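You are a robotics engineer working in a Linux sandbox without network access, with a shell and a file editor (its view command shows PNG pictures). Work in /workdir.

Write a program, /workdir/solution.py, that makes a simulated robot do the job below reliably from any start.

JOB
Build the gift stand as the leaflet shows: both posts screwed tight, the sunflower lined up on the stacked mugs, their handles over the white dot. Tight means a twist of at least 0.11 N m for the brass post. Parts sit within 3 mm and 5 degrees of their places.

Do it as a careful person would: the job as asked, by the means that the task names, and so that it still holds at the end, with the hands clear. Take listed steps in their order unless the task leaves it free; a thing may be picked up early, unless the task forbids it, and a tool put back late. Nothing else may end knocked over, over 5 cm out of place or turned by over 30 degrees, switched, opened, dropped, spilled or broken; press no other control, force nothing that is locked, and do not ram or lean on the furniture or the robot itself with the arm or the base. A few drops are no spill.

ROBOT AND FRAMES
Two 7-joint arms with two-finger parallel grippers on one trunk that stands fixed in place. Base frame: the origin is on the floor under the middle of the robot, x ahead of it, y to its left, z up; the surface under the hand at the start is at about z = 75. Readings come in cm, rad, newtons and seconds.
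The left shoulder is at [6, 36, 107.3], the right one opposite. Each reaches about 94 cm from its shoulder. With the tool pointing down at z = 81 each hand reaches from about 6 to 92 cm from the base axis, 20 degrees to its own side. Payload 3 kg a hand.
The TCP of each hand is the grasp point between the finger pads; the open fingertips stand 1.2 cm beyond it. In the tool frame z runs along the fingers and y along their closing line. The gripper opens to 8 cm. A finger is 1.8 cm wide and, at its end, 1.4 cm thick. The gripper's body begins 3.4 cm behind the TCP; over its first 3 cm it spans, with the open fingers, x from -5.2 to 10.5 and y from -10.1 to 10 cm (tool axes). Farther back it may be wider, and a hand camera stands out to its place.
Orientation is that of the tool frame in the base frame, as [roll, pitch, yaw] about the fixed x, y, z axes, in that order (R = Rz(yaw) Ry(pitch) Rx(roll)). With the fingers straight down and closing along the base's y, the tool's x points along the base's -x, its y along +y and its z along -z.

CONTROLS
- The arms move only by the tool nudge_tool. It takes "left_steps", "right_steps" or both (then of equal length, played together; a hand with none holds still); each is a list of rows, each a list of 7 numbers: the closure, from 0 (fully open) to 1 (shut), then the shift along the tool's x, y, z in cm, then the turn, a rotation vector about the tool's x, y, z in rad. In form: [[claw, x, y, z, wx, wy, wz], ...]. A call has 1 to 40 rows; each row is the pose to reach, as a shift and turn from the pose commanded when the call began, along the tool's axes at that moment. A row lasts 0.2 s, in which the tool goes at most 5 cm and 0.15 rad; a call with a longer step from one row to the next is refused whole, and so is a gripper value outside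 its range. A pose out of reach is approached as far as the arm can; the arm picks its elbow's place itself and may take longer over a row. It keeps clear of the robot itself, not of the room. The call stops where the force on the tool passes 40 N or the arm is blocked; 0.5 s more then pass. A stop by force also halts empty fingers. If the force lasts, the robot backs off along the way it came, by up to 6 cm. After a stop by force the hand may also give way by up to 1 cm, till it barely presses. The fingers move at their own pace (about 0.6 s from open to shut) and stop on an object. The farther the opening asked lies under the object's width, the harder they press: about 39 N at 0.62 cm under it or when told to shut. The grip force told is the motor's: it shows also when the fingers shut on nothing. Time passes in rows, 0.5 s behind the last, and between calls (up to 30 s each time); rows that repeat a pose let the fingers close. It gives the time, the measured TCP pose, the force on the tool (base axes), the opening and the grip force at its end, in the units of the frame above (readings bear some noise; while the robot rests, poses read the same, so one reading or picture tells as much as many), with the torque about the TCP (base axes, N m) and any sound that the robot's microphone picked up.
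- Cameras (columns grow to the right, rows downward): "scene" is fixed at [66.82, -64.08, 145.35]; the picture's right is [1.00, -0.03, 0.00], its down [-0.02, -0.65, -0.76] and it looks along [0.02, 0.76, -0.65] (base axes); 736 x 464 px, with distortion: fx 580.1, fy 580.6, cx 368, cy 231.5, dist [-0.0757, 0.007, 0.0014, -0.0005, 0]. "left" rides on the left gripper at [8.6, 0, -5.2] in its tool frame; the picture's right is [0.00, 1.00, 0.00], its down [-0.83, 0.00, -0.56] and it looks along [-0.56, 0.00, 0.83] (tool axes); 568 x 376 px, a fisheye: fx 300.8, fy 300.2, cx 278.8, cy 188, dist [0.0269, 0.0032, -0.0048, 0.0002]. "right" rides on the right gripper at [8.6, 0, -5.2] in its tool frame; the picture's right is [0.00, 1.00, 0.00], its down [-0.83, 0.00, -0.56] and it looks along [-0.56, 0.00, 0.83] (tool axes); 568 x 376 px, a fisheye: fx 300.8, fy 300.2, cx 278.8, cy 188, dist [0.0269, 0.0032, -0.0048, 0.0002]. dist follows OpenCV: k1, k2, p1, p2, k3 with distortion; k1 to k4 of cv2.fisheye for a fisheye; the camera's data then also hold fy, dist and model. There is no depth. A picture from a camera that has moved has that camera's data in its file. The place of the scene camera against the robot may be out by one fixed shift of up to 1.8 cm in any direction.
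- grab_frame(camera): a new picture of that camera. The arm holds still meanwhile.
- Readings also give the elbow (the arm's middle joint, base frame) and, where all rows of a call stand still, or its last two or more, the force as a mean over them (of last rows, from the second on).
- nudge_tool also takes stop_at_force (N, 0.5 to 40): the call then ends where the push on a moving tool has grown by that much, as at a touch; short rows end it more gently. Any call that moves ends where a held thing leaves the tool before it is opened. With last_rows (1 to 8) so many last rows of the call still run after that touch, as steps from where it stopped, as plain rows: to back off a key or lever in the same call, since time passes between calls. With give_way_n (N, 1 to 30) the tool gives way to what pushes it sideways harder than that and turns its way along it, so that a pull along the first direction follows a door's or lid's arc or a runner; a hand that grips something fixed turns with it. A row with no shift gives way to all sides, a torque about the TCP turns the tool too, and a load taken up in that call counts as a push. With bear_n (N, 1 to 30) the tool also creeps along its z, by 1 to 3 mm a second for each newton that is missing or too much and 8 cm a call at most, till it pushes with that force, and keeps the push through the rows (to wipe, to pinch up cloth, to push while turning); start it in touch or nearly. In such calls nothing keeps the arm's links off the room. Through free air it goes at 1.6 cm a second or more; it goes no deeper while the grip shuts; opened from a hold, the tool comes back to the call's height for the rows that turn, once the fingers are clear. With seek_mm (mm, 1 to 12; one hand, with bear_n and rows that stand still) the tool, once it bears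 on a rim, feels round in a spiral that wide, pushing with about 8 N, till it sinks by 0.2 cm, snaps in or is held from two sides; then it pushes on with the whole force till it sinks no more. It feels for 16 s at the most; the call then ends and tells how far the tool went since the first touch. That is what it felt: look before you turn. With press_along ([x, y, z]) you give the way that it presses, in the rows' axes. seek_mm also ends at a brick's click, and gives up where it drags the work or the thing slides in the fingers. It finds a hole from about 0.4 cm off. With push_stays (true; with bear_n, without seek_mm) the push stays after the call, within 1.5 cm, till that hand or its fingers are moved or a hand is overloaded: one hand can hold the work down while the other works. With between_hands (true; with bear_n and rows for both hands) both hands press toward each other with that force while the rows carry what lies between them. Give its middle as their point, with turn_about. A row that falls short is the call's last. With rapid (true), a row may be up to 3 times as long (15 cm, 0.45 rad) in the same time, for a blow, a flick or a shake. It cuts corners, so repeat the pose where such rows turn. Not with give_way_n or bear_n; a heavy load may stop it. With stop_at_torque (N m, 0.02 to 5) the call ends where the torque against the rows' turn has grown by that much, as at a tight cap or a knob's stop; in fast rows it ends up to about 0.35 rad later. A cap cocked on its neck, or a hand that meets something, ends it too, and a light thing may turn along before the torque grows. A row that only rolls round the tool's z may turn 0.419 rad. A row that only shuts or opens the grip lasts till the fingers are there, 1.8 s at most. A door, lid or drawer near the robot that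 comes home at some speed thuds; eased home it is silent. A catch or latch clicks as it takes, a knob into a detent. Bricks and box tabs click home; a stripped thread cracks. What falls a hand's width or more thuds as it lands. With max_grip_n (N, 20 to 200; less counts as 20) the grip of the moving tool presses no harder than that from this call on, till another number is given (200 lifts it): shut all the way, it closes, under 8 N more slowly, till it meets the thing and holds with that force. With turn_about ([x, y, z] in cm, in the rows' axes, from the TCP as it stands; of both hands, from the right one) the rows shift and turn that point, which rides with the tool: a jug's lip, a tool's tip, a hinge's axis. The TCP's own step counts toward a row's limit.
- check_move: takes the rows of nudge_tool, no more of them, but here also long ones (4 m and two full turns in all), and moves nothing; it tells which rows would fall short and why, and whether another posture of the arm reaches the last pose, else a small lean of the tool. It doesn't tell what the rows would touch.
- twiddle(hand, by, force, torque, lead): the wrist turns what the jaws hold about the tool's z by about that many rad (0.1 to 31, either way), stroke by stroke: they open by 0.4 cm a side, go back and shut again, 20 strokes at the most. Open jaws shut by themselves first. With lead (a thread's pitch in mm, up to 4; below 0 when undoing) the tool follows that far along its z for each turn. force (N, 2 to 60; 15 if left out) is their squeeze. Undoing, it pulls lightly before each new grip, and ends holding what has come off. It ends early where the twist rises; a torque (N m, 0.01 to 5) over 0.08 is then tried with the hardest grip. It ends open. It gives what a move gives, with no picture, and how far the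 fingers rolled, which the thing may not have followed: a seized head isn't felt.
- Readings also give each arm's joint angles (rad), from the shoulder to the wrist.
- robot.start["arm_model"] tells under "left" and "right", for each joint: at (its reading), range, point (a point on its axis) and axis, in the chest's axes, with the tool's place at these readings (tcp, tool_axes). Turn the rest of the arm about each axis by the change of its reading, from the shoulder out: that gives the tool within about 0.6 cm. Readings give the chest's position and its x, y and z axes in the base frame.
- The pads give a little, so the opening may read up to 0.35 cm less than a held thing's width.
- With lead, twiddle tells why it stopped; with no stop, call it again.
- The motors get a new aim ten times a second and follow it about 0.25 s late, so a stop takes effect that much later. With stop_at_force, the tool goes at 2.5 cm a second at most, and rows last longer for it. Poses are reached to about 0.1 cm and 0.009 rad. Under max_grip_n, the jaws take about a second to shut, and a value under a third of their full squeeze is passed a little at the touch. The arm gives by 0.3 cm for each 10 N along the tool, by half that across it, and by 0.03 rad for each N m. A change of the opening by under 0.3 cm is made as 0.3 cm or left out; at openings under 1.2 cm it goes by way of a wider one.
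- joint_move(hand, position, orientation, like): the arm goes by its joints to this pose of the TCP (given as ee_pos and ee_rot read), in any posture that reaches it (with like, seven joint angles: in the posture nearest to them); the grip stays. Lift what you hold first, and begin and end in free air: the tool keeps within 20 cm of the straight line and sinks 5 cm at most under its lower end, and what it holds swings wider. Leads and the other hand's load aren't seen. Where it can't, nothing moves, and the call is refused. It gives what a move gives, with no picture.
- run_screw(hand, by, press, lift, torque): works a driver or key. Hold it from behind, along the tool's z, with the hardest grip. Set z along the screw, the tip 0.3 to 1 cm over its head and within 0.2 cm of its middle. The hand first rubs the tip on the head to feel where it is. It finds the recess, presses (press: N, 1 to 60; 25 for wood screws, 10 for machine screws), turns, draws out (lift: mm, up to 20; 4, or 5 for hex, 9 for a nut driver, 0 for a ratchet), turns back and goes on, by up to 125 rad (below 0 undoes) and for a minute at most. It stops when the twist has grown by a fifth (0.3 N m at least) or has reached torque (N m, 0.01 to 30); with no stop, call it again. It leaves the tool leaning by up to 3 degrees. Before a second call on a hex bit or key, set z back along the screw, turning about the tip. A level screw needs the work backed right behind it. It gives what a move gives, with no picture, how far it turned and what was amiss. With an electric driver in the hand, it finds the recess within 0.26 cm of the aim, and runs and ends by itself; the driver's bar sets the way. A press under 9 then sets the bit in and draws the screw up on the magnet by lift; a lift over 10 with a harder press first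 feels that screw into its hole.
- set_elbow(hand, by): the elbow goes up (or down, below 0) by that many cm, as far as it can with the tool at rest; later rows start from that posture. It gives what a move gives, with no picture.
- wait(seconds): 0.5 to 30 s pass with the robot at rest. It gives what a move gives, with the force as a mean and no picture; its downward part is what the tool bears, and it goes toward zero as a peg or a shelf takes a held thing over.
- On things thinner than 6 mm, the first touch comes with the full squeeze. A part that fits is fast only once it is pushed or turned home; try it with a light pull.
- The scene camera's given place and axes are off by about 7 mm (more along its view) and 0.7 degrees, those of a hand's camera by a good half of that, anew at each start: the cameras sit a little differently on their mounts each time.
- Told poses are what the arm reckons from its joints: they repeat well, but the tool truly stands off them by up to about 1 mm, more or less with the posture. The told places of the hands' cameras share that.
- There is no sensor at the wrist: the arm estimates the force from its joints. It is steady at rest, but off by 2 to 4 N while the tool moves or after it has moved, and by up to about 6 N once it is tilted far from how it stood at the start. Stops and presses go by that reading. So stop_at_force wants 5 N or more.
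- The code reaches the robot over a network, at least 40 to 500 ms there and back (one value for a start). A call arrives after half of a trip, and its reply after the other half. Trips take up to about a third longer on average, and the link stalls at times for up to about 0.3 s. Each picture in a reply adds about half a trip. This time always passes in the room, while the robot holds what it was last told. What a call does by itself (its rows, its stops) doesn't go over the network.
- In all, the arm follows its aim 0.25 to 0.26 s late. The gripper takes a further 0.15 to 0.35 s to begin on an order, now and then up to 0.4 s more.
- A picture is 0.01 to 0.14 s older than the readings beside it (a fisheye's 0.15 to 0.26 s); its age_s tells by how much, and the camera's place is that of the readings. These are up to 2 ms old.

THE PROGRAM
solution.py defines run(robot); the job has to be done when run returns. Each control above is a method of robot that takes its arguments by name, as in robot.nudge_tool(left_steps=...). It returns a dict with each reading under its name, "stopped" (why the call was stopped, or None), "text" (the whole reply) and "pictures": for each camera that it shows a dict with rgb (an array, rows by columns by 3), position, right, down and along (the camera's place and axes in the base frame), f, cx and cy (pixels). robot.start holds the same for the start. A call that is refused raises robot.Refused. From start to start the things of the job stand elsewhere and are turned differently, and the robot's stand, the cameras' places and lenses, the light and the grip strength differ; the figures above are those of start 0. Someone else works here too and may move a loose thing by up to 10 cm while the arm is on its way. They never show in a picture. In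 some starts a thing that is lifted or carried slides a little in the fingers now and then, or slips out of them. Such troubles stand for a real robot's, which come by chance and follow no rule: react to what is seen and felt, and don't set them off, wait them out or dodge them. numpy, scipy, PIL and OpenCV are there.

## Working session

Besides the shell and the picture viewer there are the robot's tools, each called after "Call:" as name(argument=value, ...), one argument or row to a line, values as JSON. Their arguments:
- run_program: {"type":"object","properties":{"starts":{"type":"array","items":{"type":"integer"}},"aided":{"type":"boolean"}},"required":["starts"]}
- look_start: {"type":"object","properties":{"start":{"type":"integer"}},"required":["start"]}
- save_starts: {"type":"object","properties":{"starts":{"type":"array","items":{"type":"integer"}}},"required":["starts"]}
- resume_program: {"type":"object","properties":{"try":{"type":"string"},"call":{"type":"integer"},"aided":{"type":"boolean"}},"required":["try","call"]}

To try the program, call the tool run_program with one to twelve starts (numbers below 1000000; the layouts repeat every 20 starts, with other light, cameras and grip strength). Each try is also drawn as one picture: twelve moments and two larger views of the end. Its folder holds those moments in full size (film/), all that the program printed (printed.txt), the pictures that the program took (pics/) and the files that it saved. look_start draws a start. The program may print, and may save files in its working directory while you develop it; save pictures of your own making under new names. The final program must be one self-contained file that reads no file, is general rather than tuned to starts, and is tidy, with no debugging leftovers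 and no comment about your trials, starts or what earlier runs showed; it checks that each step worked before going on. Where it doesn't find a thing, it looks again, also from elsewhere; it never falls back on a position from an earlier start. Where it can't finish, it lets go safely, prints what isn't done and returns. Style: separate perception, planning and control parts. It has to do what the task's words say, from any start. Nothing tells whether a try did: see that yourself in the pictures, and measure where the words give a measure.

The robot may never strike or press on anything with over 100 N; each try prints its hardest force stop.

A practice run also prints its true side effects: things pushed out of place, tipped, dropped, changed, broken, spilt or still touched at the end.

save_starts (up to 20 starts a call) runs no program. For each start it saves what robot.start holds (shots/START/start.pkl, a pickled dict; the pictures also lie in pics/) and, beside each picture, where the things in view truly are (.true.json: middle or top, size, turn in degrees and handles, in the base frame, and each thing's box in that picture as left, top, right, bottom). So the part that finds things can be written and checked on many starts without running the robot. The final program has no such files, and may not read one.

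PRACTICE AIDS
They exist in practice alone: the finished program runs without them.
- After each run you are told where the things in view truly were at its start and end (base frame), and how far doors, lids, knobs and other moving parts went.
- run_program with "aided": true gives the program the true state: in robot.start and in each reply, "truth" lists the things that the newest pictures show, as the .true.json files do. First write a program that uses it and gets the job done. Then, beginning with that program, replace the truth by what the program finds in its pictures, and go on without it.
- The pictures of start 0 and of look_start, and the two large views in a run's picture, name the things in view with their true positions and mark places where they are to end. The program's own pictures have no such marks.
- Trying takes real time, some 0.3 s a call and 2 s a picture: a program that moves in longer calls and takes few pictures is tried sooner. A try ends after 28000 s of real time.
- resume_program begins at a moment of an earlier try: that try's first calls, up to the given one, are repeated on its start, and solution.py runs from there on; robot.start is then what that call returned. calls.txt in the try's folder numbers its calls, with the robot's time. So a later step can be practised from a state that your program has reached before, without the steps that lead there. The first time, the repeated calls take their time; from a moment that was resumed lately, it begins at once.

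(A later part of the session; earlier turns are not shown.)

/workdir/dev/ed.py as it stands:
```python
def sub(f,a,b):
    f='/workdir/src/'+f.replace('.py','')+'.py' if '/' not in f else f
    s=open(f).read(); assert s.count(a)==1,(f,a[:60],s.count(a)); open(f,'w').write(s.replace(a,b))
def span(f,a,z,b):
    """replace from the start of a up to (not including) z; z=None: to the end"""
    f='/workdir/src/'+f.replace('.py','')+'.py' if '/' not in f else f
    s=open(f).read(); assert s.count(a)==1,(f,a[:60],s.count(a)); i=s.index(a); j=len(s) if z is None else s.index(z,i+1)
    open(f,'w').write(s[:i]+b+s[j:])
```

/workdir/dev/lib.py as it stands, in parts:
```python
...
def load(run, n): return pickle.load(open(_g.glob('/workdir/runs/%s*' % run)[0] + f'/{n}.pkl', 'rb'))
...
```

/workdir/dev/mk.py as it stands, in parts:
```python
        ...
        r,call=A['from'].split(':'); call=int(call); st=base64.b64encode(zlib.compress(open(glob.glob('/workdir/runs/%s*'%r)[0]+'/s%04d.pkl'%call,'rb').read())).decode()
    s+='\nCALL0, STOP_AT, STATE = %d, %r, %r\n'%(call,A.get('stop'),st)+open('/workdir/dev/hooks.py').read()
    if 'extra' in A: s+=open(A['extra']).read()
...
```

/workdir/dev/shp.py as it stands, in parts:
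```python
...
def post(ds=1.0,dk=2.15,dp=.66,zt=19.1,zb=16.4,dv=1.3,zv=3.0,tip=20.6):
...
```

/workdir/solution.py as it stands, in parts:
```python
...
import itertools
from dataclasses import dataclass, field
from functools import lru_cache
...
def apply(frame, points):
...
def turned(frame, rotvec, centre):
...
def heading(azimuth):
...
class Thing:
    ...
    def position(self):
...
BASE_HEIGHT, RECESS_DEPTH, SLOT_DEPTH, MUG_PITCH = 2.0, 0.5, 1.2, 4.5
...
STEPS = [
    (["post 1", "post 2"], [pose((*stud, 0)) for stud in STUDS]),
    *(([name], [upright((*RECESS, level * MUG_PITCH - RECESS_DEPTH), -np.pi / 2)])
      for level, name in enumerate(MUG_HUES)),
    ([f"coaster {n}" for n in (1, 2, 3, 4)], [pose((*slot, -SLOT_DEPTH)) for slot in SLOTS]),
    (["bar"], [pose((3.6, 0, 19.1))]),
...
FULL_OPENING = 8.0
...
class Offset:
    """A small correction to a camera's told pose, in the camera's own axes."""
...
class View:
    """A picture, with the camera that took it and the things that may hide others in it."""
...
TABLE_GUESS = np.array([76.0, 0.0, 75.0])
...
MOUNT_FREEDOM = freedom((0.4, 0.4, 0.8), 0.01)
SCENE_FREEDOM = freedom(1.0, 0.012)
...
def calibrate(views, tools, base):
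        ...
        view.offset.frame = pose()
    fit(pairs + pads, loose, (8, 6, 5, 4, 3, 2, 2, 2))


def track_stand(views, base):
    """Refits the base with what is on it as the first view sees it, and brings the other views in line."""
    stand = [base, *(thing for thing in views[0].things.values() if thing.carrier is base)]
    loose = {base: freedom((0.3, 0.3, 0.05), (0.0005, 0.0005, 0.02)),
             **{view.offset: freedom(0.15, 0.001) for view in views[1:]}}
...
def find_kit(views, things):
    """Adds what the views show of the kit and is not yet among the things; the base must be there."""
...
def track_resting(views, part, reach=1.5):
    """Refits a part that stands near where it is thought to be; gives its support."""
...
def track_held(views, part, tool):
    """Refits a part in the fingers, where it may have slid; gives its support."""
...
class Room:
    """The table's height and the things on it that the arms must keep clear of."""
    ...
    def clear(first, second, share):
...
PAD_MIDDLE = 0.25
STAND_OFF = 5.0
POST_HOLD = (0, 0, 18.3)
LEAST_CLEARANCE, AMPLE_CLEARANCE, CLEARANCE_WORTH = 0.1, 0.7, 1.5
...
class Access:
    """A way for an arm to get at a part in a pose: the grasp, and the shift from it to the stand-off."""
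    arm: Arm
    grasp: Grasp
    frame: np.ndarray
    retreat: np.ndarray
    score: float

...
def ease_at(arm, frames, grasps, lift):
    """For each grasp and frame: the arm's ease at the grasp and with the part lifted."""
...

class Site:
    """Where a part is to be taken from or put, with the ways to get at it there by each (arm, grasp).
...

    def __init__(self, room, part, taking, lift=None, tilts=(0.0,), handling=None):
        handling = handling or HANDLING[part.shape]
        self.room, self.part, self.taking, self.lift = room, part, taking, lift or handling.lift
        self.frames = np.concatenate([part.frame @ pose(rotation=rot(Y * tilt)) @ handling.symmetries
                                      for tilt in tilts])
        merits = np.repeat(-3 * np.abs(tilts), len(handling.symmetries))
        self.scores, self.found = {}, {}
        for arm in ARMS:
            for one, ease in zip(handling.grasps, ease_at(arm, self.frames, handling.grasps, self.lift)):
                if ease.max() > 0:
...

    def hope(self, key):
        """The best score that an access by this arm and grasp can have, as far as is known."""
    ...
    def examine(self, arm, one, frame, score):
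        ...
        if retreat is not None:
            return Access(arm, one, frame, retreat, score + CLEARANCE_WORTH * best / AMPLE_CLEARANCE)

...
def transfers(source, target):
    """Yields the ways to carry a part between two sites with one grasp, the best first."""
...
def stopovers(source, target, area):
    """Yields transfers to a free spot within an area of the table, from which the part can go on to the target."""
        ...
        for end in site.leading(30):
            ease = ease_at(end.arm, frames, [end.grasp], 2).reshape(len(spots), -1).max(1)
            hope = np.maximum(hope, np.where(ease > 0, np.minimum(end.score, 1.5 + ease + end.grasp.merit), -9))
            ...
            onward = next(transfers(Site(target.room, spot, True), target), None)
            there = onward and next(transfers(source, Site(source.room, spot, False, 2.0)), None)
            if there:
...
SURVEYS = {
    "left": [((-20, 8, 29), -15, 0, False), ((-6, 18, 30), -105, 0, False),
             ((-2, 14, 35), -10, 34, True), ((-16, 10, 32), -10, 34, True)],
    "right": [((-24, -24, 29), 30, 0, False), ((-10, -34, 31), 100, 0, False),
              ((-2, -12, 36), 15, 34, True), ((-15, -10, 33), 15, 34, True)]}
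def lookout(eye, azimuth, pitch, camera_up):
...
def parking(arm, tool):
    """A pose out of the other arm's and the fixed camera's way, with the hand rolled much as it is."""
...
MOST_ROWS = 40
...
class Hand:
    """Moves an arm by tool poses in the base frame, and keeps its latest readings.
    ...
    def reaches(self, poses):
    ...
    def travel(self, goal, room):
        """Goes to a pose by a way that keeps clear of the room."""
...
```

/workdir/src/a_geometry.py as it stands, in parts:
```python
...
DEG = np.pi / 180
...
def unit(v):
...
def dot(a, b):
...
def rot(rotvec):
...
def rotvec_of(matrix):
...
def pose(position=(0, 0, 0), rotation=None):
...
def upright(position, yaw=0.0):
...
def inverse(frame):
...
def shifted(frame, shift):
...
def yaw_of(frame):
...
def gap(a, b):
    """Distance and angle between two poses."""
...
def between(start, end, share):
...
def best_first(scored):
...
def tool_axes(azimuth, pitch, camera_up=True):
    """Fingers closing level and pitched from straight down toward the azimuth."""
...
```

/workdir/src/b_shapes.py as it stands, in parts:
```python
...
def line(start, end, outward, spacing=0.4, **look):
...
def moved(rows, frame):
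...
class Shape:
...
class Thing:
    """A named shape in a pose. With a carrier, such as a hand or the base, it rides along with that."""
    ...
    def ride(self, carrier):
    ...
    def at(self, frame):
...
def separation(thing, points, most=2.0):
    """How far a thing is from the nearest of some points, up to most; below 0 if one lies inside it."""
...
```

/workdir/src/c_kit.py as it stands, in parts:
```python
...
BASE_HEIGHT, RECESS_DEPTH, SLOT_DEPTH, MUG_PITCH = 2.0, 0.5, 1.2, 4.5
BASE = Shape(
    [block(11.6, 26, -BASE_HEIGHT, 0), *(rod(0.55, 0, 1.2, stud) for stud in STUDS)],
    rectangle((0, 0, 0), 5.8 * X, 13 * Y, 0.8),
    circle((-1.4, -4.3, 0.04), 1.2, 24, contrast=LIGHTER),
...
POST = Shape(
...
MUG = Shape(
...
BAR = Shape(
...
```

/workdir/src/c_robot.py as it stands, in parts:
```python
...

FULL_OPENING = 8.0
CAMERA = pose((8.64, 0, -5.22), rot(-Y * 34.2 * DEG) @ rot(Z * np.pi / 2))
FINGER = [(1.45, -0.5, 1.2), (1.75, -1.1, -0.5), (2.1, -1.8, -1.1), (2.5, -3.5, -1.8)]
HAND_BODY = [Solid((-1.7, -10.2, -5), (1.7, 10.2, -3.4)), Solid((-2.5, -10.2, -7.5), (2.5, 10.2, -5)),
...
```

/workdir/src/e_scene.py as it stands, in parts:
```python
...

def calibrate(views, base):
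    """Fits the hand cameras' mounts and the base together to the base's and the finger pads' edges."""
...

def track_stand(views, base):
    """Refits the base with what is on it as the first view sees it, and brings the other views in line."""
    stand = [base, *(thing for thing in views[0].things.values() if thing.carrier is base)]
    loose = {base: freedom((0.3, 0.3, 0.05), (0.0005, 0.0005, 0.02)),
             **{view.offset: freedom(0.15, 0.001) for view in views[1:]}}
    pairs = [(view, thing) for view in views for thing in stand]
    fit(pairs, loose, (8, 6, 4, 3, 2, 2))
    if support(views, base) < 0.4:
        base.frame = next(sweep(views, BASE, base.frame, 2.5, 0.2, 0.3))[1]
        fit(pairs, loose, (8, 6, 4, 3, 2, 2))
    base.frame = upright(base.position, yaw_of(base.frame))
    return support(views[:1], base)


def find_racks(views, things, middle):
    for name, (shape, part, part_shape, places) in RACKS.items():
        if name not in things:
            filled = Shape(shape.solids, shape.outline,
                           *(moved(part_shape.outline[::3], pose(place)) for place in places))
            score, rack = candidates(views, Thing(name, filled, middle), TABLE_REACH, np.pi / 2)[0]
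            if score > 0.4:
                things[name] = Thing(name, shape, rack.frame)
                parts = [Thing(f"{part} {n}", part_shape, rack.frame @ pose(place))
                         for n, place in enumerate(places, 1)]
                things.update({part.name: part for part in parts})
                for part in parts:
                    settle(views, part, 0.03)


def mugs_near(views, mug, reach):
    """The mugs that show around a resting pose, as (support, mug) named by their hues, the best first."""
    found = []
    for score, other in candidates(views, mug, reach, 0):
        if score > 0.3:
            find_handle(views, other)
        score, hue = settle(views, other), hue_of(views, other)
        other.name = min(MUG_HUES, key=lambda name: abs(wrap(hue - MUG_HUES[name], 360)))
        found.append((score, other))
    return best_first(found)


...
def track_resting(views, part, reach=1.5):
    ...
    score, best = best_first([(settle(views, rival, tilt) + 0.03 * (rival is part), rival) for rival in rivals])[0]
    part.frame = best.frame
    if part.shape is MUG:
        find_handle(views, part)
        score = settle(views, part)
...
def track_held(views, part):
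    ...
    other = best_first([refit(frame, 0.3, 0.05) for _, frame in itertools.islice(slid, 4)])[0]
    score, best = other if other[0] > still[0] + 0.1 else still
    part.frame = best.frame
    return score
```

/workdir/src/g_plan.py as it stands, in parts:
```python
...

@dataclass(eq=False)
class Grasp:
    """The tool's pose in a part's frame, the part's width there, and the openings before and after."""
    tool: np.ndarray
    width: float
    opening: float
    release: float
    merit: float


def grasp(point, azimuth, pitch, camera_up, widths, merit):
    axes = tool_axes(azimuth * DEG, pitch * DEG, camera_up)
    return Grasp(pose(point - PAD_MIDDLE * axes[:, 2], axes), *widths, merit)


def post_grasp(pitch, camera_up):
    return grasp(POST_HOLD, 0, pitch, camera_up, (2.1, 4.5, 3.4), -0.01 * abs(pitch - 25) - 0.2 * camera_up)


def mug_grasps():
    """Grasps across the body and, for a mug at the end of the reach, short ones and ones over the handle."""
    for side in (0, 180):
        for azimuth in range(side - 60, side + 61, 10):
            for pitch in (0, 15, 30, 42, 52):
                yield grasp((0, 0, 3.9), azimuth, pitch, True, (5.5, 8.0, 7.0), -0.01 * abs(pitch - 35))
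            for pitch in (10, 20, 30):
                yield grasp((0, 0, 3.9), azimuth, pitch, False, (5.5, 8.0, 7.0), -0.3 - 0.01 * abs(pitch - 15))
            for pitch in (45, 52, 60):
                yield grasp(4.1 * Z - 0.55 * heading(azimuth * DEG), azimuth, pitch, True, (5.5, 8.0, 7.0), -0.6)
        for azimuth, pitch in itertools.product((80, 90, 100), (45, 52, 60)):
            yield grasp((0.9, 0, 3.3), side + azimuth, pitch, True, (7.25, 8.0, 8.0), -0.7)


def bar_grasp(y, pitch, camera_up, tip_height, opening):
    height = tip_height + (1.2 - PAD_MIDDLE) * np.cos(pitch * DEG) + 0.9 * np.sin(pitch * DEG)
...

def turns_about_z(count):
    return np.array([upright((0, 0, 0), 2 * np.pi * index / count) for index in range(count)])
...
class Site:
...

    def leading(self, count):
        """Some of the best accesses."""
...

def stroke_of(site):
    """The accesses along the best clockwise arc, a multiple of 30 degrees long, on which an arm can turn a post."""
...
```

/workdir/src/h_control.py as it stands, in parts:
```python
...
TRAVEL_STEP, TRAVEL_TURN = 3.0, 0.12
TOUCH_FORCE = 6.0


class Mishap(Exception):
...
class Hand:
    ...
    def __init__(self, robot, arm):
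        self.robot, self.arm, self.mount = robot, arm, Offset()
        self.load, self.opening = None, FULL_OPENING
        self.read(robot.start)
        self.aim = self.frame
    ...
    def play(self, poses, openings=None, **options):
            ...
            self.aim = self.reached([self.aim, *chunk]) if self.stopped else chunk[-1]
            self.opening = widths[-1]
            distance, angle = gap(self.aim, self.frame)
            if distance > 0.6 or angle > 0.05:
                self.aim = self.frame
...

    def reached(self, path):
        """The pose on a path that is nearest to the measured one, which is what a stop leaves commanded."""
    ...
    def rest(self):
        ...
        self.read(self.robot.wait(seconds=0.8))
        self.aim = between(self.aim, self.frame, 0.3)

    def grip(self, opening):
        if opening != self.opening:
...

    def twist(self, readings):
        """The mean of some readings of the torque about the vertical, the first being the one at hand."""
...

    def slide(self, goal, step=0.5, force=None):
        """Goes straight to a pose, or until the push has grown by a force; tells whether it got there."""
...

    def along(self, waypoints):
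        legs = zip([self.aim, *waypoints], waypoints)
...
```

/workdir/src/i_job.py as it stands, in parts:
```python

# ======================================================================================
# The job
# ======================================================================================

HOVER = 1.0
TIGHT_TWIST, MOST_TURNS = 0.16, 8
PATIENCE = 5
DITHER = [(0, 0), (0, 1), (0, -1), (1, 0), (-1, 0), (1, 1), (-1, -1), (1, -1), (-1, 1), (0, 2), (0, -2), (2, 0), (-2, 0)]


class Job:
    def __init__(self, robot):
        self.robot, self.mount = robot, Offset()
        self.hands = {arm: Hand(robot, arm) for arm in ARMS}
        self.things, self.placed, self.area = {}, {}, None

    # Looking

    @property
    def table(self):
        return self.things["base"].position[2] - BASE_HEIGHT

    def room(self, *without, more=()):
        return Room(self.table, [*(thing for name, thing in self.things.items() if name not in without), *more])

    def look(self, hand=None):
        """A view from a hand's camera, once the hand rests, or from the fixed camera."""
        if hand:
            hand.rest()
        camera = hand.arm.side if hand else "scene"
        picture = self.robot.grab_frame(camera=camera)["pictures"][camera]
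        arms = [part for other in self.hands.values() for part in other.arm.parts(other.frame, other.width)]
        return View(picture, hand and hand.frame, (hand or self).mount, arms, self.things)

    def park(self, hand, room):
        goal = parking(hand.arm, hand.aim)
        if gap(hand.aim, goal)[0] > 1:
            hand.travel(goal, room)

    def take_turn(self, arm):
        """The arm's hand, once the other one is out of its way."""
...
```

View /workdir/v/a.png

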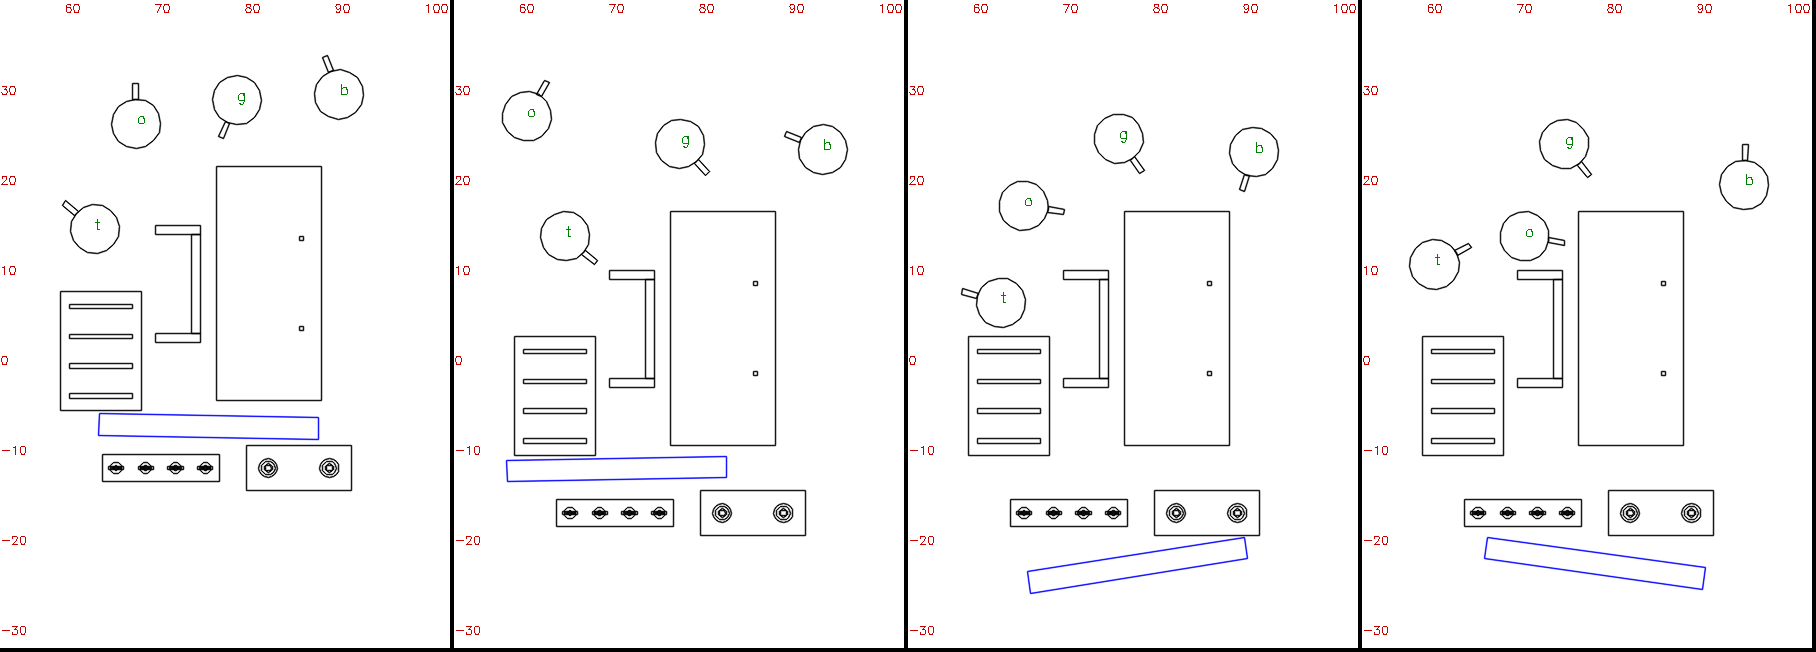

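```bash
cd /workdir && cp -r src /tmp/src_old && cat > /tmp/e1.py <<'E'
import sys; sys.path.insert(0,'/workdir/dev')
from ed import *
# ---------------- plan
span('g_plan','@dataclass\nclass Handling:','@dataclass\nclass Access:','''@dataclass
class Seat:
    """On its way down a part meets the rim, then comes to rest, at these heights over its place.

    It goes in when it is off by less than the play.
    """
    rim: float
    rest: float
    play: float


@dataclass
class Handling:
    """How a kind of part is held, which of its poses look alike, how far it is lifted, and how it is seated."""
    grasps: list
    symmetries: np.ndarray
    lift: float
    seat: Seat


TABLE_SEAT = Seat(0.0, 0.0, 0.5)
HANDLING = {
    POST: Handling([post_grasp(pitch, True) for pitch in (25, 35, 45)], turns_about_z(24), 5.0, Seat(1.2, 0.4, 0.15)),
    MUG: Handling(list(mug_grasps()), turns_about_z(1), 2.0, Seat(RECESS_DEPTH, 0.0, 0.1)),
    COASTER: Handling(list(coaster_grasps()), turns_about_z(1), 2.5, Seat(SLOT_DEPTH, 0.0, 0.05)),
    BAR: Handling(list(bar_grasps()), turns_about_z(2), 2.5, Seat(1.5, 0.0, 0.1)),
    SPOON: Handling(list(spoon_grasps()), turns_about_z(1), 5.0, Seat(7.3, 0.0, 0.18))}
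SCREWING = Handling([post_grasp(pitch, up) for pitch in (15, 25, 35, 45) for up in (False, True)],
                    turns_about_z(24), 0.1, TABLE_SEAT)


''')
span('g_plan','def bar_grasp(','def turns_about_z','''def coaster_grasps():
    """Grasps by the faces at the near corner, and from above by the edges."""
    for x, pitch in itertools.product((-2.0, -2.8), (25, 35, 45, 55)):
        yield grasp((x, 0, 6.35), 0, pitch, True, (0.5, 1.4, 1.0), -0.01 * abs(pitch - 40))
    for azimuth, pitch in itertools.product((-90, 90), (0, 10, 20, 30, 40)):
        yield grasp((0, 0, 5.9), azimuth, pitch, False, (7.0, 8.0, 7.8), -0.01 * abs(pitch - 10))


def bar_grasps():
    """Grasps across the bar anywhere along it, also with the fingers barely open for a tight spot."""
    for y, (tips, opening) in itertools.product(np.arange(-11, 11.1, 0.5), ((0.2, 4.0), (0.3, 2.9))):
        for pitch, camera_up in [*((up, True) for up in (0, 15, 30, 40)), *((down, False) for down in (0, 10, 20))]:
            height = tips + (FINGER_TIP - PAD_MIDDLE) * np.cos(pitch * DEG) + 0.9 * np.sin(pitch * DEG)
            merit = 0.2 * (opening - 4) - 0.02 * abs(y) - (0.004 if camera_up else 0.01) * pitch
            yield grasp((0, y, height), -90, pitch, camera_up, (2.4, opening, opening), merit)


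def spoon_grasps():
    """Grasps by the bowl's faces, at pitches that leave the handle in the camera's sight."""
    for pitch, camera_up in ((22, True), (32, True), (15, False), (25, False), (35, False)):
        yield grasp((-0.25, 0, 9.3), 0, pitch, camera_up, (0.4, 1.8, 0.9), -0.01 * abs(pitch - 25) - 0.2 * camera_up)


''')
sub('c_robot','FULL_OPENING = 8.0\n','FULL_OPENING, FINGER_TIP = 8.0, 1.2\n')
sub('c_robot','FINGER = [(1.45, -0.5, 1.2),','FINGER = [(1.45, -0.5, FINGER_TIP),')
sub('g_plan','''    def leading(self, count):''','''    def best(self):
        """The score of the best access."""
        while self.scores:
            key = max(self.scores, key=self.hope)
            if key in self.found:
                return self.hope(key)
            self.access(key)
        return -9

    def leading(self, count):''')
sub('g_plan','def stroke_of(site):','''@dataclass
class Drag:
    """Shut fingertips bear on a part at this tool pose, and draw it along by the shift."""
    arm: Arm
    tool: np.ndarray
    shift: np.ndarray


def presses(room, bar, shift):
    """Yields the drags that shift a bar, as (score, drag)."""
    for arm, turn, y, lean in itertools.product(ARMS, turns_about_z(2), range(-10, 11, 2), range(-20, 21, 5)):
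        axes = tool_axes(0, lean * DEG)
        tool = bar.frame @ turn @ pose((0, y, 1.2) - FINGER_TIP * axes[:, 2], axes)
        path = [shifted(tool, share * shift) for share in np.linspace(0, 1, 7)]
        path += [shifted(end, height * Z) for end in (path[0], path[-1]) for height in (2, STAND_OFF)]
        if arm.posture(np.array(path)).ease.min() > 0.3:
            least = min(room.clearance(arm, there, 0.0) for there in path)
            lead = np.dot(tool[:3, 3] - bar.position, unit(shift))
            if least > LEAST_CLEARANCE:
                yield min(least, 1.0) + 0.03 * lead - 0.015 * abs(lean), Drag(arm, tool, shift)


def drag_of(room, bar, area):
    """The shortest drag, if there is one, that draws a hemmed-in bar lengthwise to where it is well grasped."""
    for length in sorted(range(-12, 13), key=abs)[1:]:
        there = bar.at(shifted(bar.frame, length * bar.frame[:3, 1]))
        if separation(there, room.points) > -0.1 and depth_in(area, [there.position]) > 3:
            if Site(room, there, True).best() > 1.5:
                for _, drag in best_first(presses(room, bar, there.position - bar.position)):
                    return drag


def stroke_of(site):''')
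# ---------------- scene
span('e_scene','def track_stand(','def mugs_near(','''def track_stand(views, base):
    """Refits the base with what is on it as the first view sees it, and brings the other views in line.

    Gives the share of the stand's visible outline that the first view bears out.
    """
    stand = [base, *(thing for thing in views[0].things.values() if thing.carrier is base)]

    def refit(frame):
        base.frame = frame
        loose = {base: freedom((0.3, 0.3, 0.05), (0.0005, 0.0005, 0.02)),
                 **{view.offset: freedom(0.15, 0.001) for view in views[1:]}}
        fit([(view, thing) for view in views for thing in stand], loose, (8, 6, 4, 3, 2, 2))
        base.frame = upright(base.position, yaw_of(base.frame))
        found = np.concatenate([hits(views[:1], thing) for thing in stand])
        return (found.sum() + 10) / (len(found) + 20), base.frame

    score, frame = refit(base.frame)
    if score < 0.4:
        whole = Shape(BASE.solids, BASE.outline, *(moved(thing.shape.outline, thing.local) for thing in stand[1:]))
        elsewhere = itertools.islice(sweep(views, whole, frame, 11, 0.6, 0.5), 3)
        other = best_first([refit(guess) for _, guess in elsewhere])[0]
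        score, frame = other if other[0] > 0.6 else refit(frame)
    base.frame = frame
    return score


def find_rack(views, things, name, middle):
    """Adds a rack, and those of its missing parts that show in it."""
    shape, kind, part_shape, places = RACKS[name]
    if name not in things:
        filled = Shape(shape.solids, shape.outline, *(moved(part_shape.outline[::3], pose(at)) for at in places))
        score, rack = candidates(views, Thing(name, filled, middle), TABLE_REACH, np.pi / 2)[0]
        if score < 0.4:
            return
        things[name] = Thing(name, shape, rack.frame)
    missing = [part for part in (f"{kind} {n + 1}" for n in range(len(places))) if part not in things]
    frames = [things[name].frame @ pose(at) for at in places]
    frames = [frame for frame in frames
              if all(gap(frame, other.frame)[0] > 1 for other in things.values() if other.shape is part_shape)]
    if missing:
        parts = [Thing(f"place {n}", part_shape, frame) for n, frame in enumerate(frames)]
        things.update({part.name: part for part in parts})
        scores = [settle(views, part, 0.03) for part in parts]
        for part in parts:
            del things[part.name]
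        shown = [part for score, part in zip(scores, parts) if score > max(0.3, sorted(scores)[-len(missing)] - 1e-6)]
        things.update({part: Thing(part, part_shape, found.frame) for part, found in zip(missing, shown)})


''')
sub('e_scene','    find_racks(views, things, middle)\n','    for name in RACKS:\n        find_rack(views, things, name, middle)\n')
sub('e_scene','''    part.frame = best.frame
    return score
''' if False else '''    score, best = other if other[0] > still[0] + 0.1 else still
    part.frame = best.frame
    return score
''','''    score, best = other if other[0] > still[0] + 0.1 else still
    part.frame = best.frame
    if part.shape is MUG:
        find_handle(views, part)
    return score


def track_released(views, part, expected):
    """Refits a part that was let go, and has stayed or settled into an expected pose; gives its support."""
    rivals = [part.at(expected), part.at(part.frame)]
    for rival in rivals:
        fit([(view, rival) for view in views], {rival: freedom(0.15, (0.02, 0.02, 0.05))}, (6, 4, 3, 2, 2))
    score, best = best_first([(support(views, rival) + 0.03 * (rival is rivals[0]), rival) for rival in rivals])[0]
    part.frame = best.frame
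    return score
''')
# ---------------- control
sub('h_control','''            self.opening = widths[-1]
''','''            self.opening = widths[-1]
            self.check_load()
''')
sub('h_control','''        self.load, self.opening = None, FULL_OPENING
''','''        self.load, self.load_width, self.opening = None, 0.0, FULL_OPENING
''')
sub('h_control','''    def reached(self, path):''','''    def check_load(self):
        if self.load and self.width < self.load_width / 2:
            part = self.load
            self.unload()
            raise Mishap(f"the {part.name} slipped out of the fingers", lost=part)

    def take(self, part, grasp):
        """Notes a part as held by a grasp, with the fingers having centred it along their closing line."""
        miss = inverse(part.frame @ grasp.tool) @ self.frame
        held = grasp.tool @ pose(miss[:3, 3] * (1, 0, 1), rot(rotvec_of(miss) * Y))
        self.load, self.load_width, part.carrier, part.local = part, self.width, self, inverse(held)

    def unload(self):
        if self.load:
            self.load.ride(None)
        self.load = None

    def reached(self, path):''')
sub('h_control','''        self.aim = between(self.aim, self.frame, 0.3)
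''','''        self.aim = between(self.aim, self.frame, 0.3)
        self.check_load()
''')
span('h_control','    def twist(self, readings):','    def slide(','''    def release(self, opening, retreat):
        self.unload()
        self.grip(opening)
        self.slide(shifted(self.aim, retreat), force=10.0)

    def twist(self):
        """The torque about the vertical, at rest."""
        self.read(self.robot.wait(seconds=0.5))
        return self.torque[2]

    def bear(self, poses, force, **options):
        """Goes through poses while bearing down with a force."""
        self.play(poses, bear_n=force, press_along=(-Z @ self.aim[:3, :3]).tolist(), **options)
        self.aim = self.frame

''')
sub('h_control','''    def along(self, waypoints):''','''    def lower(self, goal, seat):
        """Lowers the load into a seat, whose heights count from a tool pose; tells whether it went in."""
        def seated():
            return self.frame[2, 3] - goal[2, 3] < seat.rest + 0.22

        heights = [seat.rim + 0.4]
        while heights[-1] > seat.rest - 0.5:
            heights.append(heights[-1] - (0.3 if seat.rest + 0.6 < heights[-1] < seat.rim - 0.4 else 0.1))
        path = [shifted(goal, height * Z) for height in heights]
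        if self.slide(path[0], 0.3, TOUCH_FORCE):
            self.play(path[1:], stop_at_force=TOUCH_FORCE)
        if not seated() and seat.play < LEAST_PLAY:
            self.bear([self.aim] * 2, 8.0, seek_mm=4)
        return seated()

    def along(self, waypoints):''')
sub('h_control','TOUCH_FORCE = 6.0\n','TOUCH_FORCE = 6.0\nLEAST_PLAY = 0.08\n')
E
./py /tmp/e1.py; grep -n "seek" -r /tmp/x*.py runs/023_start0/*.txt 2>/dev/null | head; ls runs/023_start0; grep -n "seek" runs/023_start0/log.txt | cut -c1-260
```

```text
runs/023_start0/log.txt:2:#3 498s     r 2 c1.00 {'bear_n': 8, 'seek_mm': 4, 'press_along': [np.float64(0.35694929447691137), np.float64(-0.014564878005908943), np.float64(0.934010206315278)]} [80.63, -7.18, 81.92] F [-1.4, 2.9, 2.6] T [-0.11, 0.09, 0.04] w 6.95 stopped in row 2 (right hand): it sank and bears again, or is held from two sides; the commanded pose is now the measured one
runs/023_start0/log.txt:29:#7 512s     r 2 c1.00 {'bear_n': 8, 'seek_mm': 4, 'press_along': [np.float64(0.35694929447691137), np.float64(-0.014564878005908936), np.float64(0.934010206315278)]} [80.49, -7.22, 81.92] F [-0.4, 1.4, 0.9] T [-0.13, -0.01, 0.1] w 6.95 stopped in row 2 (right hand): it sank and bears again, or is held from two sides; the commanded pose is now the measured one
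runs/023_start0/log.txt:56:#11 521s     r 2 c1.00 {'bear_n': 8, 'seek_mm': 4, 'press_along': [np.float64(0.3569492944769114), np.float64(-0.014564878005908962), np.float64(0.9340102063152782)]} [80.64, -7.21, 81.9] F [-0.4, 2.1, 1.0] T [-0.18, 0.01, 0.05] w 6.95 stopped in row 2 (right hand): it sank and bears again, or is held from two sides; the commanded pose is now the measured one
runs/023_start0/log.txt:83:#15 531s     r 2 c1.00 {'bear_n': 8, 'seek_mm': 4, 'press_along': [np.float64(0.35694929447691126), np.float64(-0.014564878005908949), np.float64(0.9340102063152778)]} [80.54, -7.32, 81.9] F [-0.8, 1.4, 2.4] T [-0.17, 0.04, 0.1] w 6.95 stopped in row 2 (right hand): it sank and bears again, or is held from two sides; the commanded pose is now the measured one
calls.txt
film
film.png
log.txt
pics
printed.txt
solution.py
2:#3 498s     r 2 c1.00 {'bear_n': 8, 'seek_mm': 4, 'press_along': [np.float64(0.35694929447691137), np.float64(-0.014564878005908943), np.float64(0.934010206315278)]} [80.63, -7.18, 81.92] F [-1.4, 2.9, 2.6] T [-0.11, 0.09, 0.04] w 6.95 stopped in row 2 (righ
29:#7 512s     r 2 c1.00 {'bear_n': 8, 'seek_mm': 4, 'press_along': [np.float64(0.35694929447691137), np.float64(-0.014564878005908936), np.float64(0.934010206315278)]} [80.49, -7.22, 81.92] F [-0.4, 1.4, 0.9] T [-0.13, -0.01, 0.1] w 6.95 stopped in row 2 (rig
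56:#11 521s     r 2 c1.00 {'bear_n': 8, 'seek_mm': 4, 'press_along': [np.float64(0.3569492944769114), np.float64(-0.014564878005908962), np.float64(0.9340102063152782)]} [80.64, -7.21, 81.9] F [-0.4, 2.1, 1.0] T [-0.18, 0.01, 0.05] w 6.95 stopped in row 2 (rig
83:#15 531s     r 2 c1.00 {'bear_n': 8, 'seek_mm': 4, 'press_along': [np.float64(0.35694929447691126), np.float64(-0.014564878005908949), np.float64(0.9340102063152778)]} [80.54, -7.32, 81.9] F [-0.8, 1.4, 2.4] T [-0.17, 0.04, 0.1] w 6.95 stopped in row 2 (rig
```

```bash
cd /workdir && cat > /tmp/e2.py <<'E'
import sys; sys.path.insert(0,'/workdir/dev')
from ed import *
span('g_plan','@dataclass\nclass Handling:','@dataclass\nclass Access:','''@dataclass
class Handling:
    """How a kind of part is held, which of its poses look alike, and how it is seated on the stand."""
    grasps: list
    symmetries: np.ndarray
    seat: Seat


TABLE_SEAT = Seat(0.0, 0.0, 0.5)
HANDLING = {
    POST: Handling([post_grasp(pitch, True) for pitch in (25, 35, 45)], turns_about_z(24), Seat(1.2, 0.4, 0.15)),
    MUG: Handling(list(mug_grasps()), turns_about_z(1), Seat(RECESS_DEPTH, 0.0, 0.1)),
    COASTER: Handling(list(coaster_grasps()), turns_about_z(1), Seat(SLOT_DEPTH, 0.0, 0.05)),
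    BAR: Handling(list(bar_grasps()), turns_about_z(2), Seat(1.5, 0.0, 0.1)),
    SPOON: Handling(list(spoon_grasps()), turns_about_z(1), Seat(7.3, 0.0, 0.18))}
SCREW_GRASPS = [post_grasp(pitch, up) for pitch in (15, 25, 35, 45) for up in (False, True)]


''')
sub('g_plan','''    """A way for an arm to get at a part in a pose: the grasp, and the shift from it to the stand-off."""
    arm: Arm
    grasp: Grasp
    frame: np.ndarray
    retreat: np.ndarray
''','''    """A way for an arm to get at a part in a pose: the grasp, the shift to the stand-off, and the part's lift."""
    arm: Arm
    grasp: Grasp
    frame: np.ndarray
    retreat: np.ndarray
    lift: float
''')
sub('g_plan','return Access(arm, one, frame, retreat, score','return Access(arm, one, frame, retreat, self.lift, score')
sub('g_plan','''class Site:''','''def lift_of(room, part):
    """How far a part must be lifted to come free of what it stands in or between."""
    return next((height for height in np.arange(LEAST_LIFT, 9.1, 0.5)
                 if separation(part.at(shifted(part.frame, height * Z)), room.points) > 1.2), LEAST_LIFT)


class Site:''')
sub('g_plan','STAND_OFF = 5.0\n','STAND_OFF, LEAST_LIFT = 5.0, 2.0\n')
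sub('g_plan','''tilts=(0.0,), handling=None):
        handling = handling or HANDLING[part.shape]
        self.room, self.part, self.taking, self.lift = room, part, taking, lift or handling.lift
        self.frames = np.concatenate([part.frame @ pose(rotation=rot(Y * tilt)) @ handling.symmetries
                                      for tilt in tilts])
        merits = np.repeat(-3 * np.abs(tilts), len(handling.symmetries))
''','''tilts=(0.0,), grasps=None):
        grasps, symmetries = grasps or HANDLING[part.shape].grasps, HANDLING[part.shape].symmetries
        self.room, self.part, self.taking, self.lift = room, part, taking, lift or lift_of(room, part)
        self.frames = np.concatenate([part.frame @ pose(rotation=rot(Y * tilt)) @ symmetries for tilt in tilts])
        merits = np.repeat(-3 * np.abs(tilts), len(symmetries))
''')
sub('g_plan','zip(handling.grasps, ease_at(arm, self.frames, handling.grasps, self.lift))','zip(grasps, ease_at(arm, self.frames, grasps, self.lift))')
sub('g_plan','''    def hope(self, key):''','''    def doubt(self, keys):
        """Makes the accesses by these arms and grasps a later choice."""
        for key in keys:
            if key in self.scores:
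                self.scores[key] = self.scores[key] - 0.5
        return self

    def hope(self, key):''')
sub('g_plan','ease_at(end.arm, frames, [end.grasp], 2)','ease_at(end.arm, frames, [end.grasp], LEAST_LIFT)')
sub('g_plan','Site(source.room, spot, False, 2.0)','Site(source.room, spot, False)')
sub('a_geometry','from dataclasses import dataclass, field','from dataclasses import dataclass, field, replace')
open('/workdir/src/i_job.py','w').write('''

# ======================================================================================
# The job
# ======================================================================================

HOVER = 1.0
THREAD_TURNS, SPARE_TURNS, TIGHT_TWIST = 4, 3, 0.13
STROKE_STEP = 7.5 * DEG
PLACE_SLACK, TURN_SLACK = 0.3, 4.5 * DEG
FAIR_SCORE, WORTHWHILE = 1.25, 0.3
PATIENCE = 6
DITHER = [(0, 0), (0, 0), (0, 1), (0, -1), (1, 0), (-1, 0), (1, 1), (-1, -1), (1, -1), (-1, 1), (0, 2), (0, -2)]
PARTS = [name for names, _ in STEPS for name in names]


class Job:
    """things is what is known to be on the table; placed gives the place of each part that is on the stand."""

    def __init__(self, robot):
        self.robot, self.mount = robot, Offset()
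        self.hands = {arm: Hand(robot, arm) for arm in ARMS}
        self.things, self.placed, self.area = {}, {}, None
        self.tried, self.loose_post, self.last_loss = [], None, TABLE_GUESS

    @property
    def base(self):
        return self.things["base"]

    def room(self, *without, more=()):
        things = [thing for name, thing in self.things.items() if name not in without]
        return Room(self.base.position[2] - BASE_HEIGHT, [*things, *more])

    def park(self, hand, room):
        goal = parking(hand.arm, hand.aim)
        if gap(hand.aim, goal)[0] > 1:
            hand.travel(goal, room)

    def take_turn(self, arm):
        """The arm's hand, once the other one is out of its way."""
        for other in self.hands.values():
            if other.arm != arm:
                self.park(other, self.room())
        return self.hands[arm]

    # Looking

    def look(self, hand=None):
        """A view from a hand's camera, once the hand rests, or from the fixed camera."""
        if hand:
            hand.rest()
        camera = hand.arm.side if hand else "scene"
        picture = self.robot.grab_frame(camera=camera)["pictures"][camera]
        arms = [part for other in self.hands.values() for part in other.arm.parts(other.frame, other.width)]
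        return View(picture, hand and hand.frame, (hand or self).mount, arms, self.things)

    def inspect(self, hand, on_stand):
        """Views from a hand and from the fixed camera; at the stand, that is refitted to them."""
        views = [self.look(hand), self.look()]
        if on_stand and track_stand(views, self.base) < 0.25:
            raise Mishap("the stand does not show")
        return views

    def survey(self):
        """Finds the base, looks over the table around it from both hands, and finds the kit in those views."""
        overhead = Room(TABLE_GUESS[2] + 22, [])
        for hand in self.hands.values():
            self.park(hand, overhead)
        fixed = self.look()
        views = [fixed]
        for _ in range(3):
            base, views = find_base(views), []
            for hand in self.hands.values():
                for eye, *turn in SURVEYS[hand.arm.side]:
                    hand.travel(lookout(base.position + eye, *turn), overhead)
                    views.append(self.look(hand))
                self.park(hand, overhead)
            if calibrate(views, base):
                break
        else:
            raise Mishap("the base was not found")
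        self.things["base"] = base
        find_kit(views, self.things)
        fit([(fixed, thing) for thing in self.things.values()], {self.mount: SCENE_FREEDOM},
            (12, 10, 8, 6, 4, 3, 2, 2))
        self.area = cv2.convexHull(np.float32(self.room("leaflet").points[:, :2]))[:, 0]

    def search(self, attempt):
        """Looks for missing parts from one lookout after another, and from other ones with each attempt."""
        centre = self.base.position + 4 * Z + 4 * heading(2.4 * attempt)
        lookouts = [(arm, lookout(centre + eye, *turn)) for arm in ARMS for eye, *turn in SURVEYS[arm.side]]
        lookouts.sort(key=lambda entry: np.linalg.norm((entry[1] @ CAMERA)[:3, 3] - self.last_loss))
        views = []
        while missing := [name for name in PARTS if name not in self.things]:
            if not lookouts:
                raise Mishap(f"the {missing[0]} was not found")
            arm, tool = lookouts.pop(0)
            hand = self.take_turn(arm)
            hand.travel(tool, self.room())
            views = [self.look(hand), *views[:2]]
            find_kit([*views, self.look()], self.things)

    # Handling one part

    def approach(self, part, access):
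        """Brings the open fingers around a part; gives the hand."""
        hand = self.take_turn(access.arm)
        hand.grip(access.grasp.opening)
        hand.travel(shifted(access.tool, access.retreat), self.room())
        part.frame = access.frame
        if part.carrier:
            self.inspect(hand, True)
        elif track_resting([self.look(hand)], part) < 0.4:
            raise Mishap(f"the {part.name} is not where it was", lost=part)
        distance, angle = gap(part.frame, access.frame)
        if distance > 1.0 or angle > 0.2:
            raise Mishap(f"the {part.name} lies otherwise than planned")
        self.tried.append((access.arm, access.grasp))
        turn = rot(Z * yaw_of(part.frame @ inverse(access.frame)))
        tool = pose((part.frame @ access.grasp.tool)[:3, 3], turn @ access.tool[:3, :3])
        hand.slide(shifted(tool, access.retreat), 1.0)
        if not hand.slide(tool, force=8.0):
            hand.slide(shifted(tool, access.retreat))
            raise Mishap(f"the fingers met something on their way to the {part.name}")
        return hand

    def put(self, hand, access, seat, on_stand):
        """Seats the held part, lets go of it, and looks whether it sits there."""
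        part = hand.load
        place = part.at(access.frame)
        place.ride(self.base if on_stand else None)

        def tool(shift):
            return shifted(place.frame, shift) @ inverse(part.local)

        hover = access.lift * Z
        hand.travel(tool(hover), self.room(part.name))
        for offset in DITHER:
            if track_held(self.inspect(hand, on_stand), part) < 0.3:
                raise Mishap(f"the {part.name} does not show in the fingers")
            distance, angle = gap(hand.aim, tool(hover))
            if distance > 0.7 or angle > 0.06:
                hand.travel(tool(hover), self.room(part.name))
            elif hand.lower(tool([*np.multiply(offset, seat.play), 0]), seat):
                break
            else:
                hand.slide(tool(hover), 0.4, 2 * TOUCH_FORCE)
        else:
            raise Mishap(f"the {part.name} does not go into its seat")
        hand.release(access.grasp.release, access.retreat)
        views = self.inspect(hand, on_stand)
        seated = part.at(upright(place.position + seat.rest * Z, yaw_of(place.frame)))
        if track_released(views, part, seated.frame) < 0.35:
            raise Mishap(f"the {part.name} did not stay where it was put", lost=part)
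        off = np.linalg.norm(part.centre - seated.centre) > PLACE_SLACK or gap(part.frame, seated.frame)[1] > TURN_SLACK
        if on_stand and off:
            raise Mishap(f"the {part.name} sits off its place")

    def carry(self, part, way, seat):
        """Takes a part and puts it; if that fails with the part in the hand, puts it back."""
        hand, grasp = self.approach(part, way.pick), way.pick.grasp
        hand.grip(0.0)
        if abs(hand.width - grasp.width + 0.1) > 0.35:
            hand.release(grasp.opening, way.pick.retreat)
            raise Mishap(f"the fingers did not get hold of the {part.name}")
        hand.take(part, grasp)
        origin = replace(way.pick, frame=part.frame)
        try:
            if not hand.slide(shifted(hand.aim, origin.lift * Z), force=15.0):
                raise Mishap(f"the {part.name} did not come free")
            self.put(hand, way.put, seat, seat is not TABLE_SEAT)
        except Mishap:
            if hand.load:
                self.put(hand, origin, Seat(origin.lift - HOVER, 0.0, 0.12), False)
            raise

    def screw(self, post):
        """Runs a post down its thread, and strokes on until the fingers slip on it with more twist than is asked."""
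        arc = stroke_of(Site(self.room(post.name), post, True, 0.1, grasps=SCREW_GRASPS).doubt(self.tried))
        if not arc:
            raise Mishap(f"no arm can turn the {post.name}")
        hand = self.approach(post, arc[0])
        path = [turned(hand.aim, -Z * STROKE_STEP * index, apply(post.frame, POST_HOLD))
                for index in range(2 * len(arc) - 1)]
        while len(path) > 5 and not hand.reaches(path):
            path = path[:-2]
        try:
            tight = hand.tighten(path, arc[0].grasp)
        finally:
            hand.release(arc[0].grasp.opening, min(arc, key=lambda way: gap(way.tool, hand.frame)[1]).retreat)
        if not tight:
            raise Mishap(f"the {post.name} did not get tight")
        post.local = self.placed[post.name]
        self.inspect(hand, True)

    def draw_out(self, bar):
        """Drags a bar that no grasp gets at to where one does; tells whether there was a way to."""
        drag = drag_of(self.room(bar.name), bar, self.area)
        if drag:
            hand = self.take_turn(drag.arm)
            hand.grip(0.0)
            hand.travel(shifted(drag.tool, STAND_OFF * Z), self.room())
            hand.drag(drag)
            bar.frame = shifted(bar.frame, drag.shift)
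            if track_resting([self.look(hand), self.look()], bar) < 0.4:
                raise Mishap("the bar did not follow the fingers", lost=bar)
        return drag is not None

    # The leaflet's steps

    def source(self, part, more=()):
        return Site(self.room(part.name, more=more), part, True).doubt(self.tried)

    def target(self, part, place, more=()):
        tilts = np.array((0, -3, -6) if part.shape is BAR else (0,)) * DEG
        hover = HANDLING[part.shape].seat.rim + HOVER
        return Site(self.room(part.name, more=more), part.at(self.base.frame @ place), False, hover, tilts)

    def stage(self, source, target, score):
        """Moves a part to a spot from where it goes to the target with a clearly better score, if there is one."""
        way = max(itertools.islice(stopovers(source, target, self.area), 4), default=None, key=lambda way: way.score)
        if way and way.score > score + WORTHWHILE:
            self.carry(source.part, way, TABLE_SEAT)
            self.tried.clear()
            return True

    def make_way(self, step):
        """Moves to a stopover each later part that would be hard to get at once a step's parts are on the stand."""
        names, places = STEPS[step]
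        coming = [self.things[name].at(self.base.frame @ place) for name, place in zip(names, places)]
        for (name, *_), (place, *_) in STEPS[step + 1:]:
            part = self.things[name]
            if part.shape in (MUG, BAR) and (later := self.source(part, coming).best()) < FAIR_SCORE:
                if (source := self.source(part)).best() > later + WORTHWHILE:
                    self.stage(source, self.target(part, place, coming), later)

    def advance(self, names, places):
        """Brings one of some parts to the hardest of their places, or nearer to that."""
        sources = [self.source(self.things[name]) for name in names]
        options = []
        for place in places:
            target = self.target(sources[0].part, place)
            ways = [(way.score, way, source) for source in sources
                    for way in itertools.islice(transfers(source, target), 1)]
            options.append((*best_first(ways or [(-9, None, sources[0])])[0], target, place))
        score, way, source, target, place = best_first(options)[-1]
        part = source.part
        if score < FAIR_SCORE and part.shape in (MUG, BAR) and self.stage(source, target, score):
            return
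        if not way:
            if part.shape is BAR and self.draw_out(part):
                return
            raise Mishap(f"no grasp brings the {part.name} to its place")
        self.carry(part, way, HANDLING[part.shape].seat)
        part.ride(self.base)
        self.placed[part.name] = place
        if part.shape is POST:
            self.loose_post, part.local = part, shifted(place, HANDLING[POST].seat.rest * Z)
        self.tried.clear()

    def work_on(self, step):
        names, places = STEPS[step]
        if self.loose_post:
            self.screw(self.loose_post)
            self.loose_post = None
            self.tried.clear()
            return
        taken = [self.placed[name] for name in names if name in self.placed]
        if not taken:
            self.make_way(step)
        self.advance([name for name in names if name not in self.placed],
                     [place for place in places if not any(place is other for other in taken)])

    def undone(self):
        return [name for name in PARTS if name not in self.placed or self.things[name] is self.loose_post]

    def recover(self, mishap):
        if mishap.lost:
            self.last_loss = self.things.pop(mishap.lost.name).position
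            hand = min(self.hands.values(), key=lambda hand: np.linalg.norm(hand.frame[:3, 3] - self.last_loss))
            hand.slide(shifted(hand.aim, 6 * Z), force=10.0)

    def build(self):
        for step, (names, _) in enumerate(STEPS):
            mishaps, rounds = 0, itertools.count()
            while set(names) & set(self.undone()):
                try:
                    self.search(mishaps)
                    self.work_on(step)
                except Mishap as mishap:
                    mishaps += 1
                    if mishaps > PATIENCE or any(hand.load for hand in self.hands.values()):
                        raise
                    self.recover(mishap)
                if next(rounds) > 3 * PATIENCE:
                    raise Mishap(f"the {names[0]} gets no nearer to its place")

    def finish(self):
        """Sets down what is still held, and takes the hands away."""
        for hand in self.hands.values():
            if hand.load:
                hand.set_down(self.room().table)
        for hand in self.hands.values():
            if self.things:
                self.park(hand, self.room())


def run(robot):
    job = Job(robot)
    for stages in ((job.survey, job.build), (job.finish,)):
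        try:
            for stage in stages:
                stage()
        except (Mishap, robot.Refused) as trouble:
            print(f"Stopped: {trouble}.")
    print(f"Not done: {', '.join(job.undone())}." if job.undone() else "The gift stand is built.")
''')
sub('i_job','''THREAD_TURNS, SPARE_TURNS, TIGHT_TWIST = 4, 3, 0.13
STROKE_STEP = 7.5 * DEG
''','')
sub('h_control','LEAST_PLAY = 0.08\n','''LEAST_PLAY = 0.08
STROKE_STEP, THREAD_TURNS, TIGHT_TWIST = 7.5 * DEG, 4, 0.13
''')
sub('h_control','''    def along(self, waypoints):''','''    def set_down(self, table):
        height = apply(self.load.frame, self.load.shape.corners)[:, 2].min() - table
        self.slide(shifted(self.aim, -height * Z), 0.4, TOUCH_FORCE)
        self.release(min(self.width + 1, FULL_OPENING), STAND_OFF * Z)

    def drag(self, drag):
        """Bears with the shut fingertips on a thing, draws it along, and rises off it."""
        self.slide(shifted(drag.tool, 0.5 * Z), 0.5, TOUCH_FORCE)
        self.slide(shifted(drag.tool, -0.5 * Z), 0.1, TOUCH_FORCE)
        shares = np.linspace(0, 1, min(MOST_ROWS, int(np.linalg.norm(drag.shift) / 0.25)))
        self.bear([shifted(self.aim, share * drag.shift) for share in shares], TOUCH_FORCE)
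        self.slide(shifted(self.aim, STAND_OFF * Z))

    def tighten(self, path, grasp):
        """Screws in a post by strokes along a path of poses, one stroke step apart; tells whether it got tight.

        Once the post is home the fingers slip on its knob, and the torque that ends as they open is its twist.
        """
        back = []

        def stroke(steps):
            shut = [*path[:steps + 1], path[steps]]
            done = self.play([*back, path[0], *shut], [grasp.release] * (len(back) + 1) + [0.0] * len(shut))
            back[:] = path[:steps + 1][::-1]
            if not done or abs(self.width - grasp.width) > 0.5:
                raise Mishap("a stroke on the post went wrong")

        longest = len(path) - 1
        for _ in range(round(THREAD_TURNS * 2 * np.pi / STROKE_STEP / longest)):
            stroke(longest)
        felt = 0
        for count in range(24):
            stroke(max(2, min(longest, 8) - count % 4))
            held = self.twist()
            self.grip(grasp.release)
            felt += held - self.twist() > TIGHT_TWIST
            if felt >= 2 and count >= 2:
                return True
        return False

    def along(self, waypoints):''')
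span('e_scene','def calibrate(views, base):','    pads = ','''def find_base(views):
    return candidates(views, Thing("base", BASE, upright(TABLE_GUESS + BASE_HEIGHT * Z)), TABLE_REACH)[0][1]


def calibrate(views, base):
    """Fits the hand cameras' mounts and the base to the base's and the finger pads' edges; tells whether they fit."""
    mounts = {view.mount: MOUNT_FREEDOM for view in views}
''')
sub('e_scene','''    fit(pairs + pads, loose, (8, 6, 5, 4, 3, 2, 2, 2))
''','''    fit(pairs + pads, loose, (8, 6, 5, 4, 3, 2, 2, 2))
    if support(views, base) > 0.6:
        return True
    for item in (*mounts, *(view.offset for view in views)):
        item.frame = pose()
    return False
''')
E
./py /tmp/e2.py && ./py dev/mk.py final && awk 'length>120' solution.py | cut -c1-80; cat dev/calv.py | head -30
```

```text
    """Turns a mug about its axis if its handle shows better elsewhere; a handle
from rep import *
def survey_views(r):
    cs=calls(r)[:9]; M={k:Offset() for k in ('left','right','scene')}; W={}
    vs=[vload(r,n,W,M) for n in cs]
    return vs[0],vs[1:],M,W
if __name__=='__main__':
  for r in sys.argv[1:]:
    fixed,vs,M,W=survey_views(r)
    S=pickle.load(open(sorted(G.glob(rd(r)+'/s0*.pkl'))[0],'rb'))
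    base=Thing('base',BASE,shifted(S['things']['base'][1],[.5,.5,0]))
    calibrate(vs,base)
    print(r,tw(base.frame),tw(M['left'].frame),tw(M['right'].frame))
    print('  base',np.array([support([v],base) for v in vs]),'pads',np.array([support([View(v.picture,v.tool,v.mount,[],{})],Thing('p',PADS,v.tool)) for v in vs]))
    print('  offs',np.array([np.linalg.norm(v.offset.frame[:3,3]) for v in vs]), 'cam in tool',[ (inverse(v.tool)@v.told)[:3,3].round(2).tolist() for v in vs[3:6]])
```

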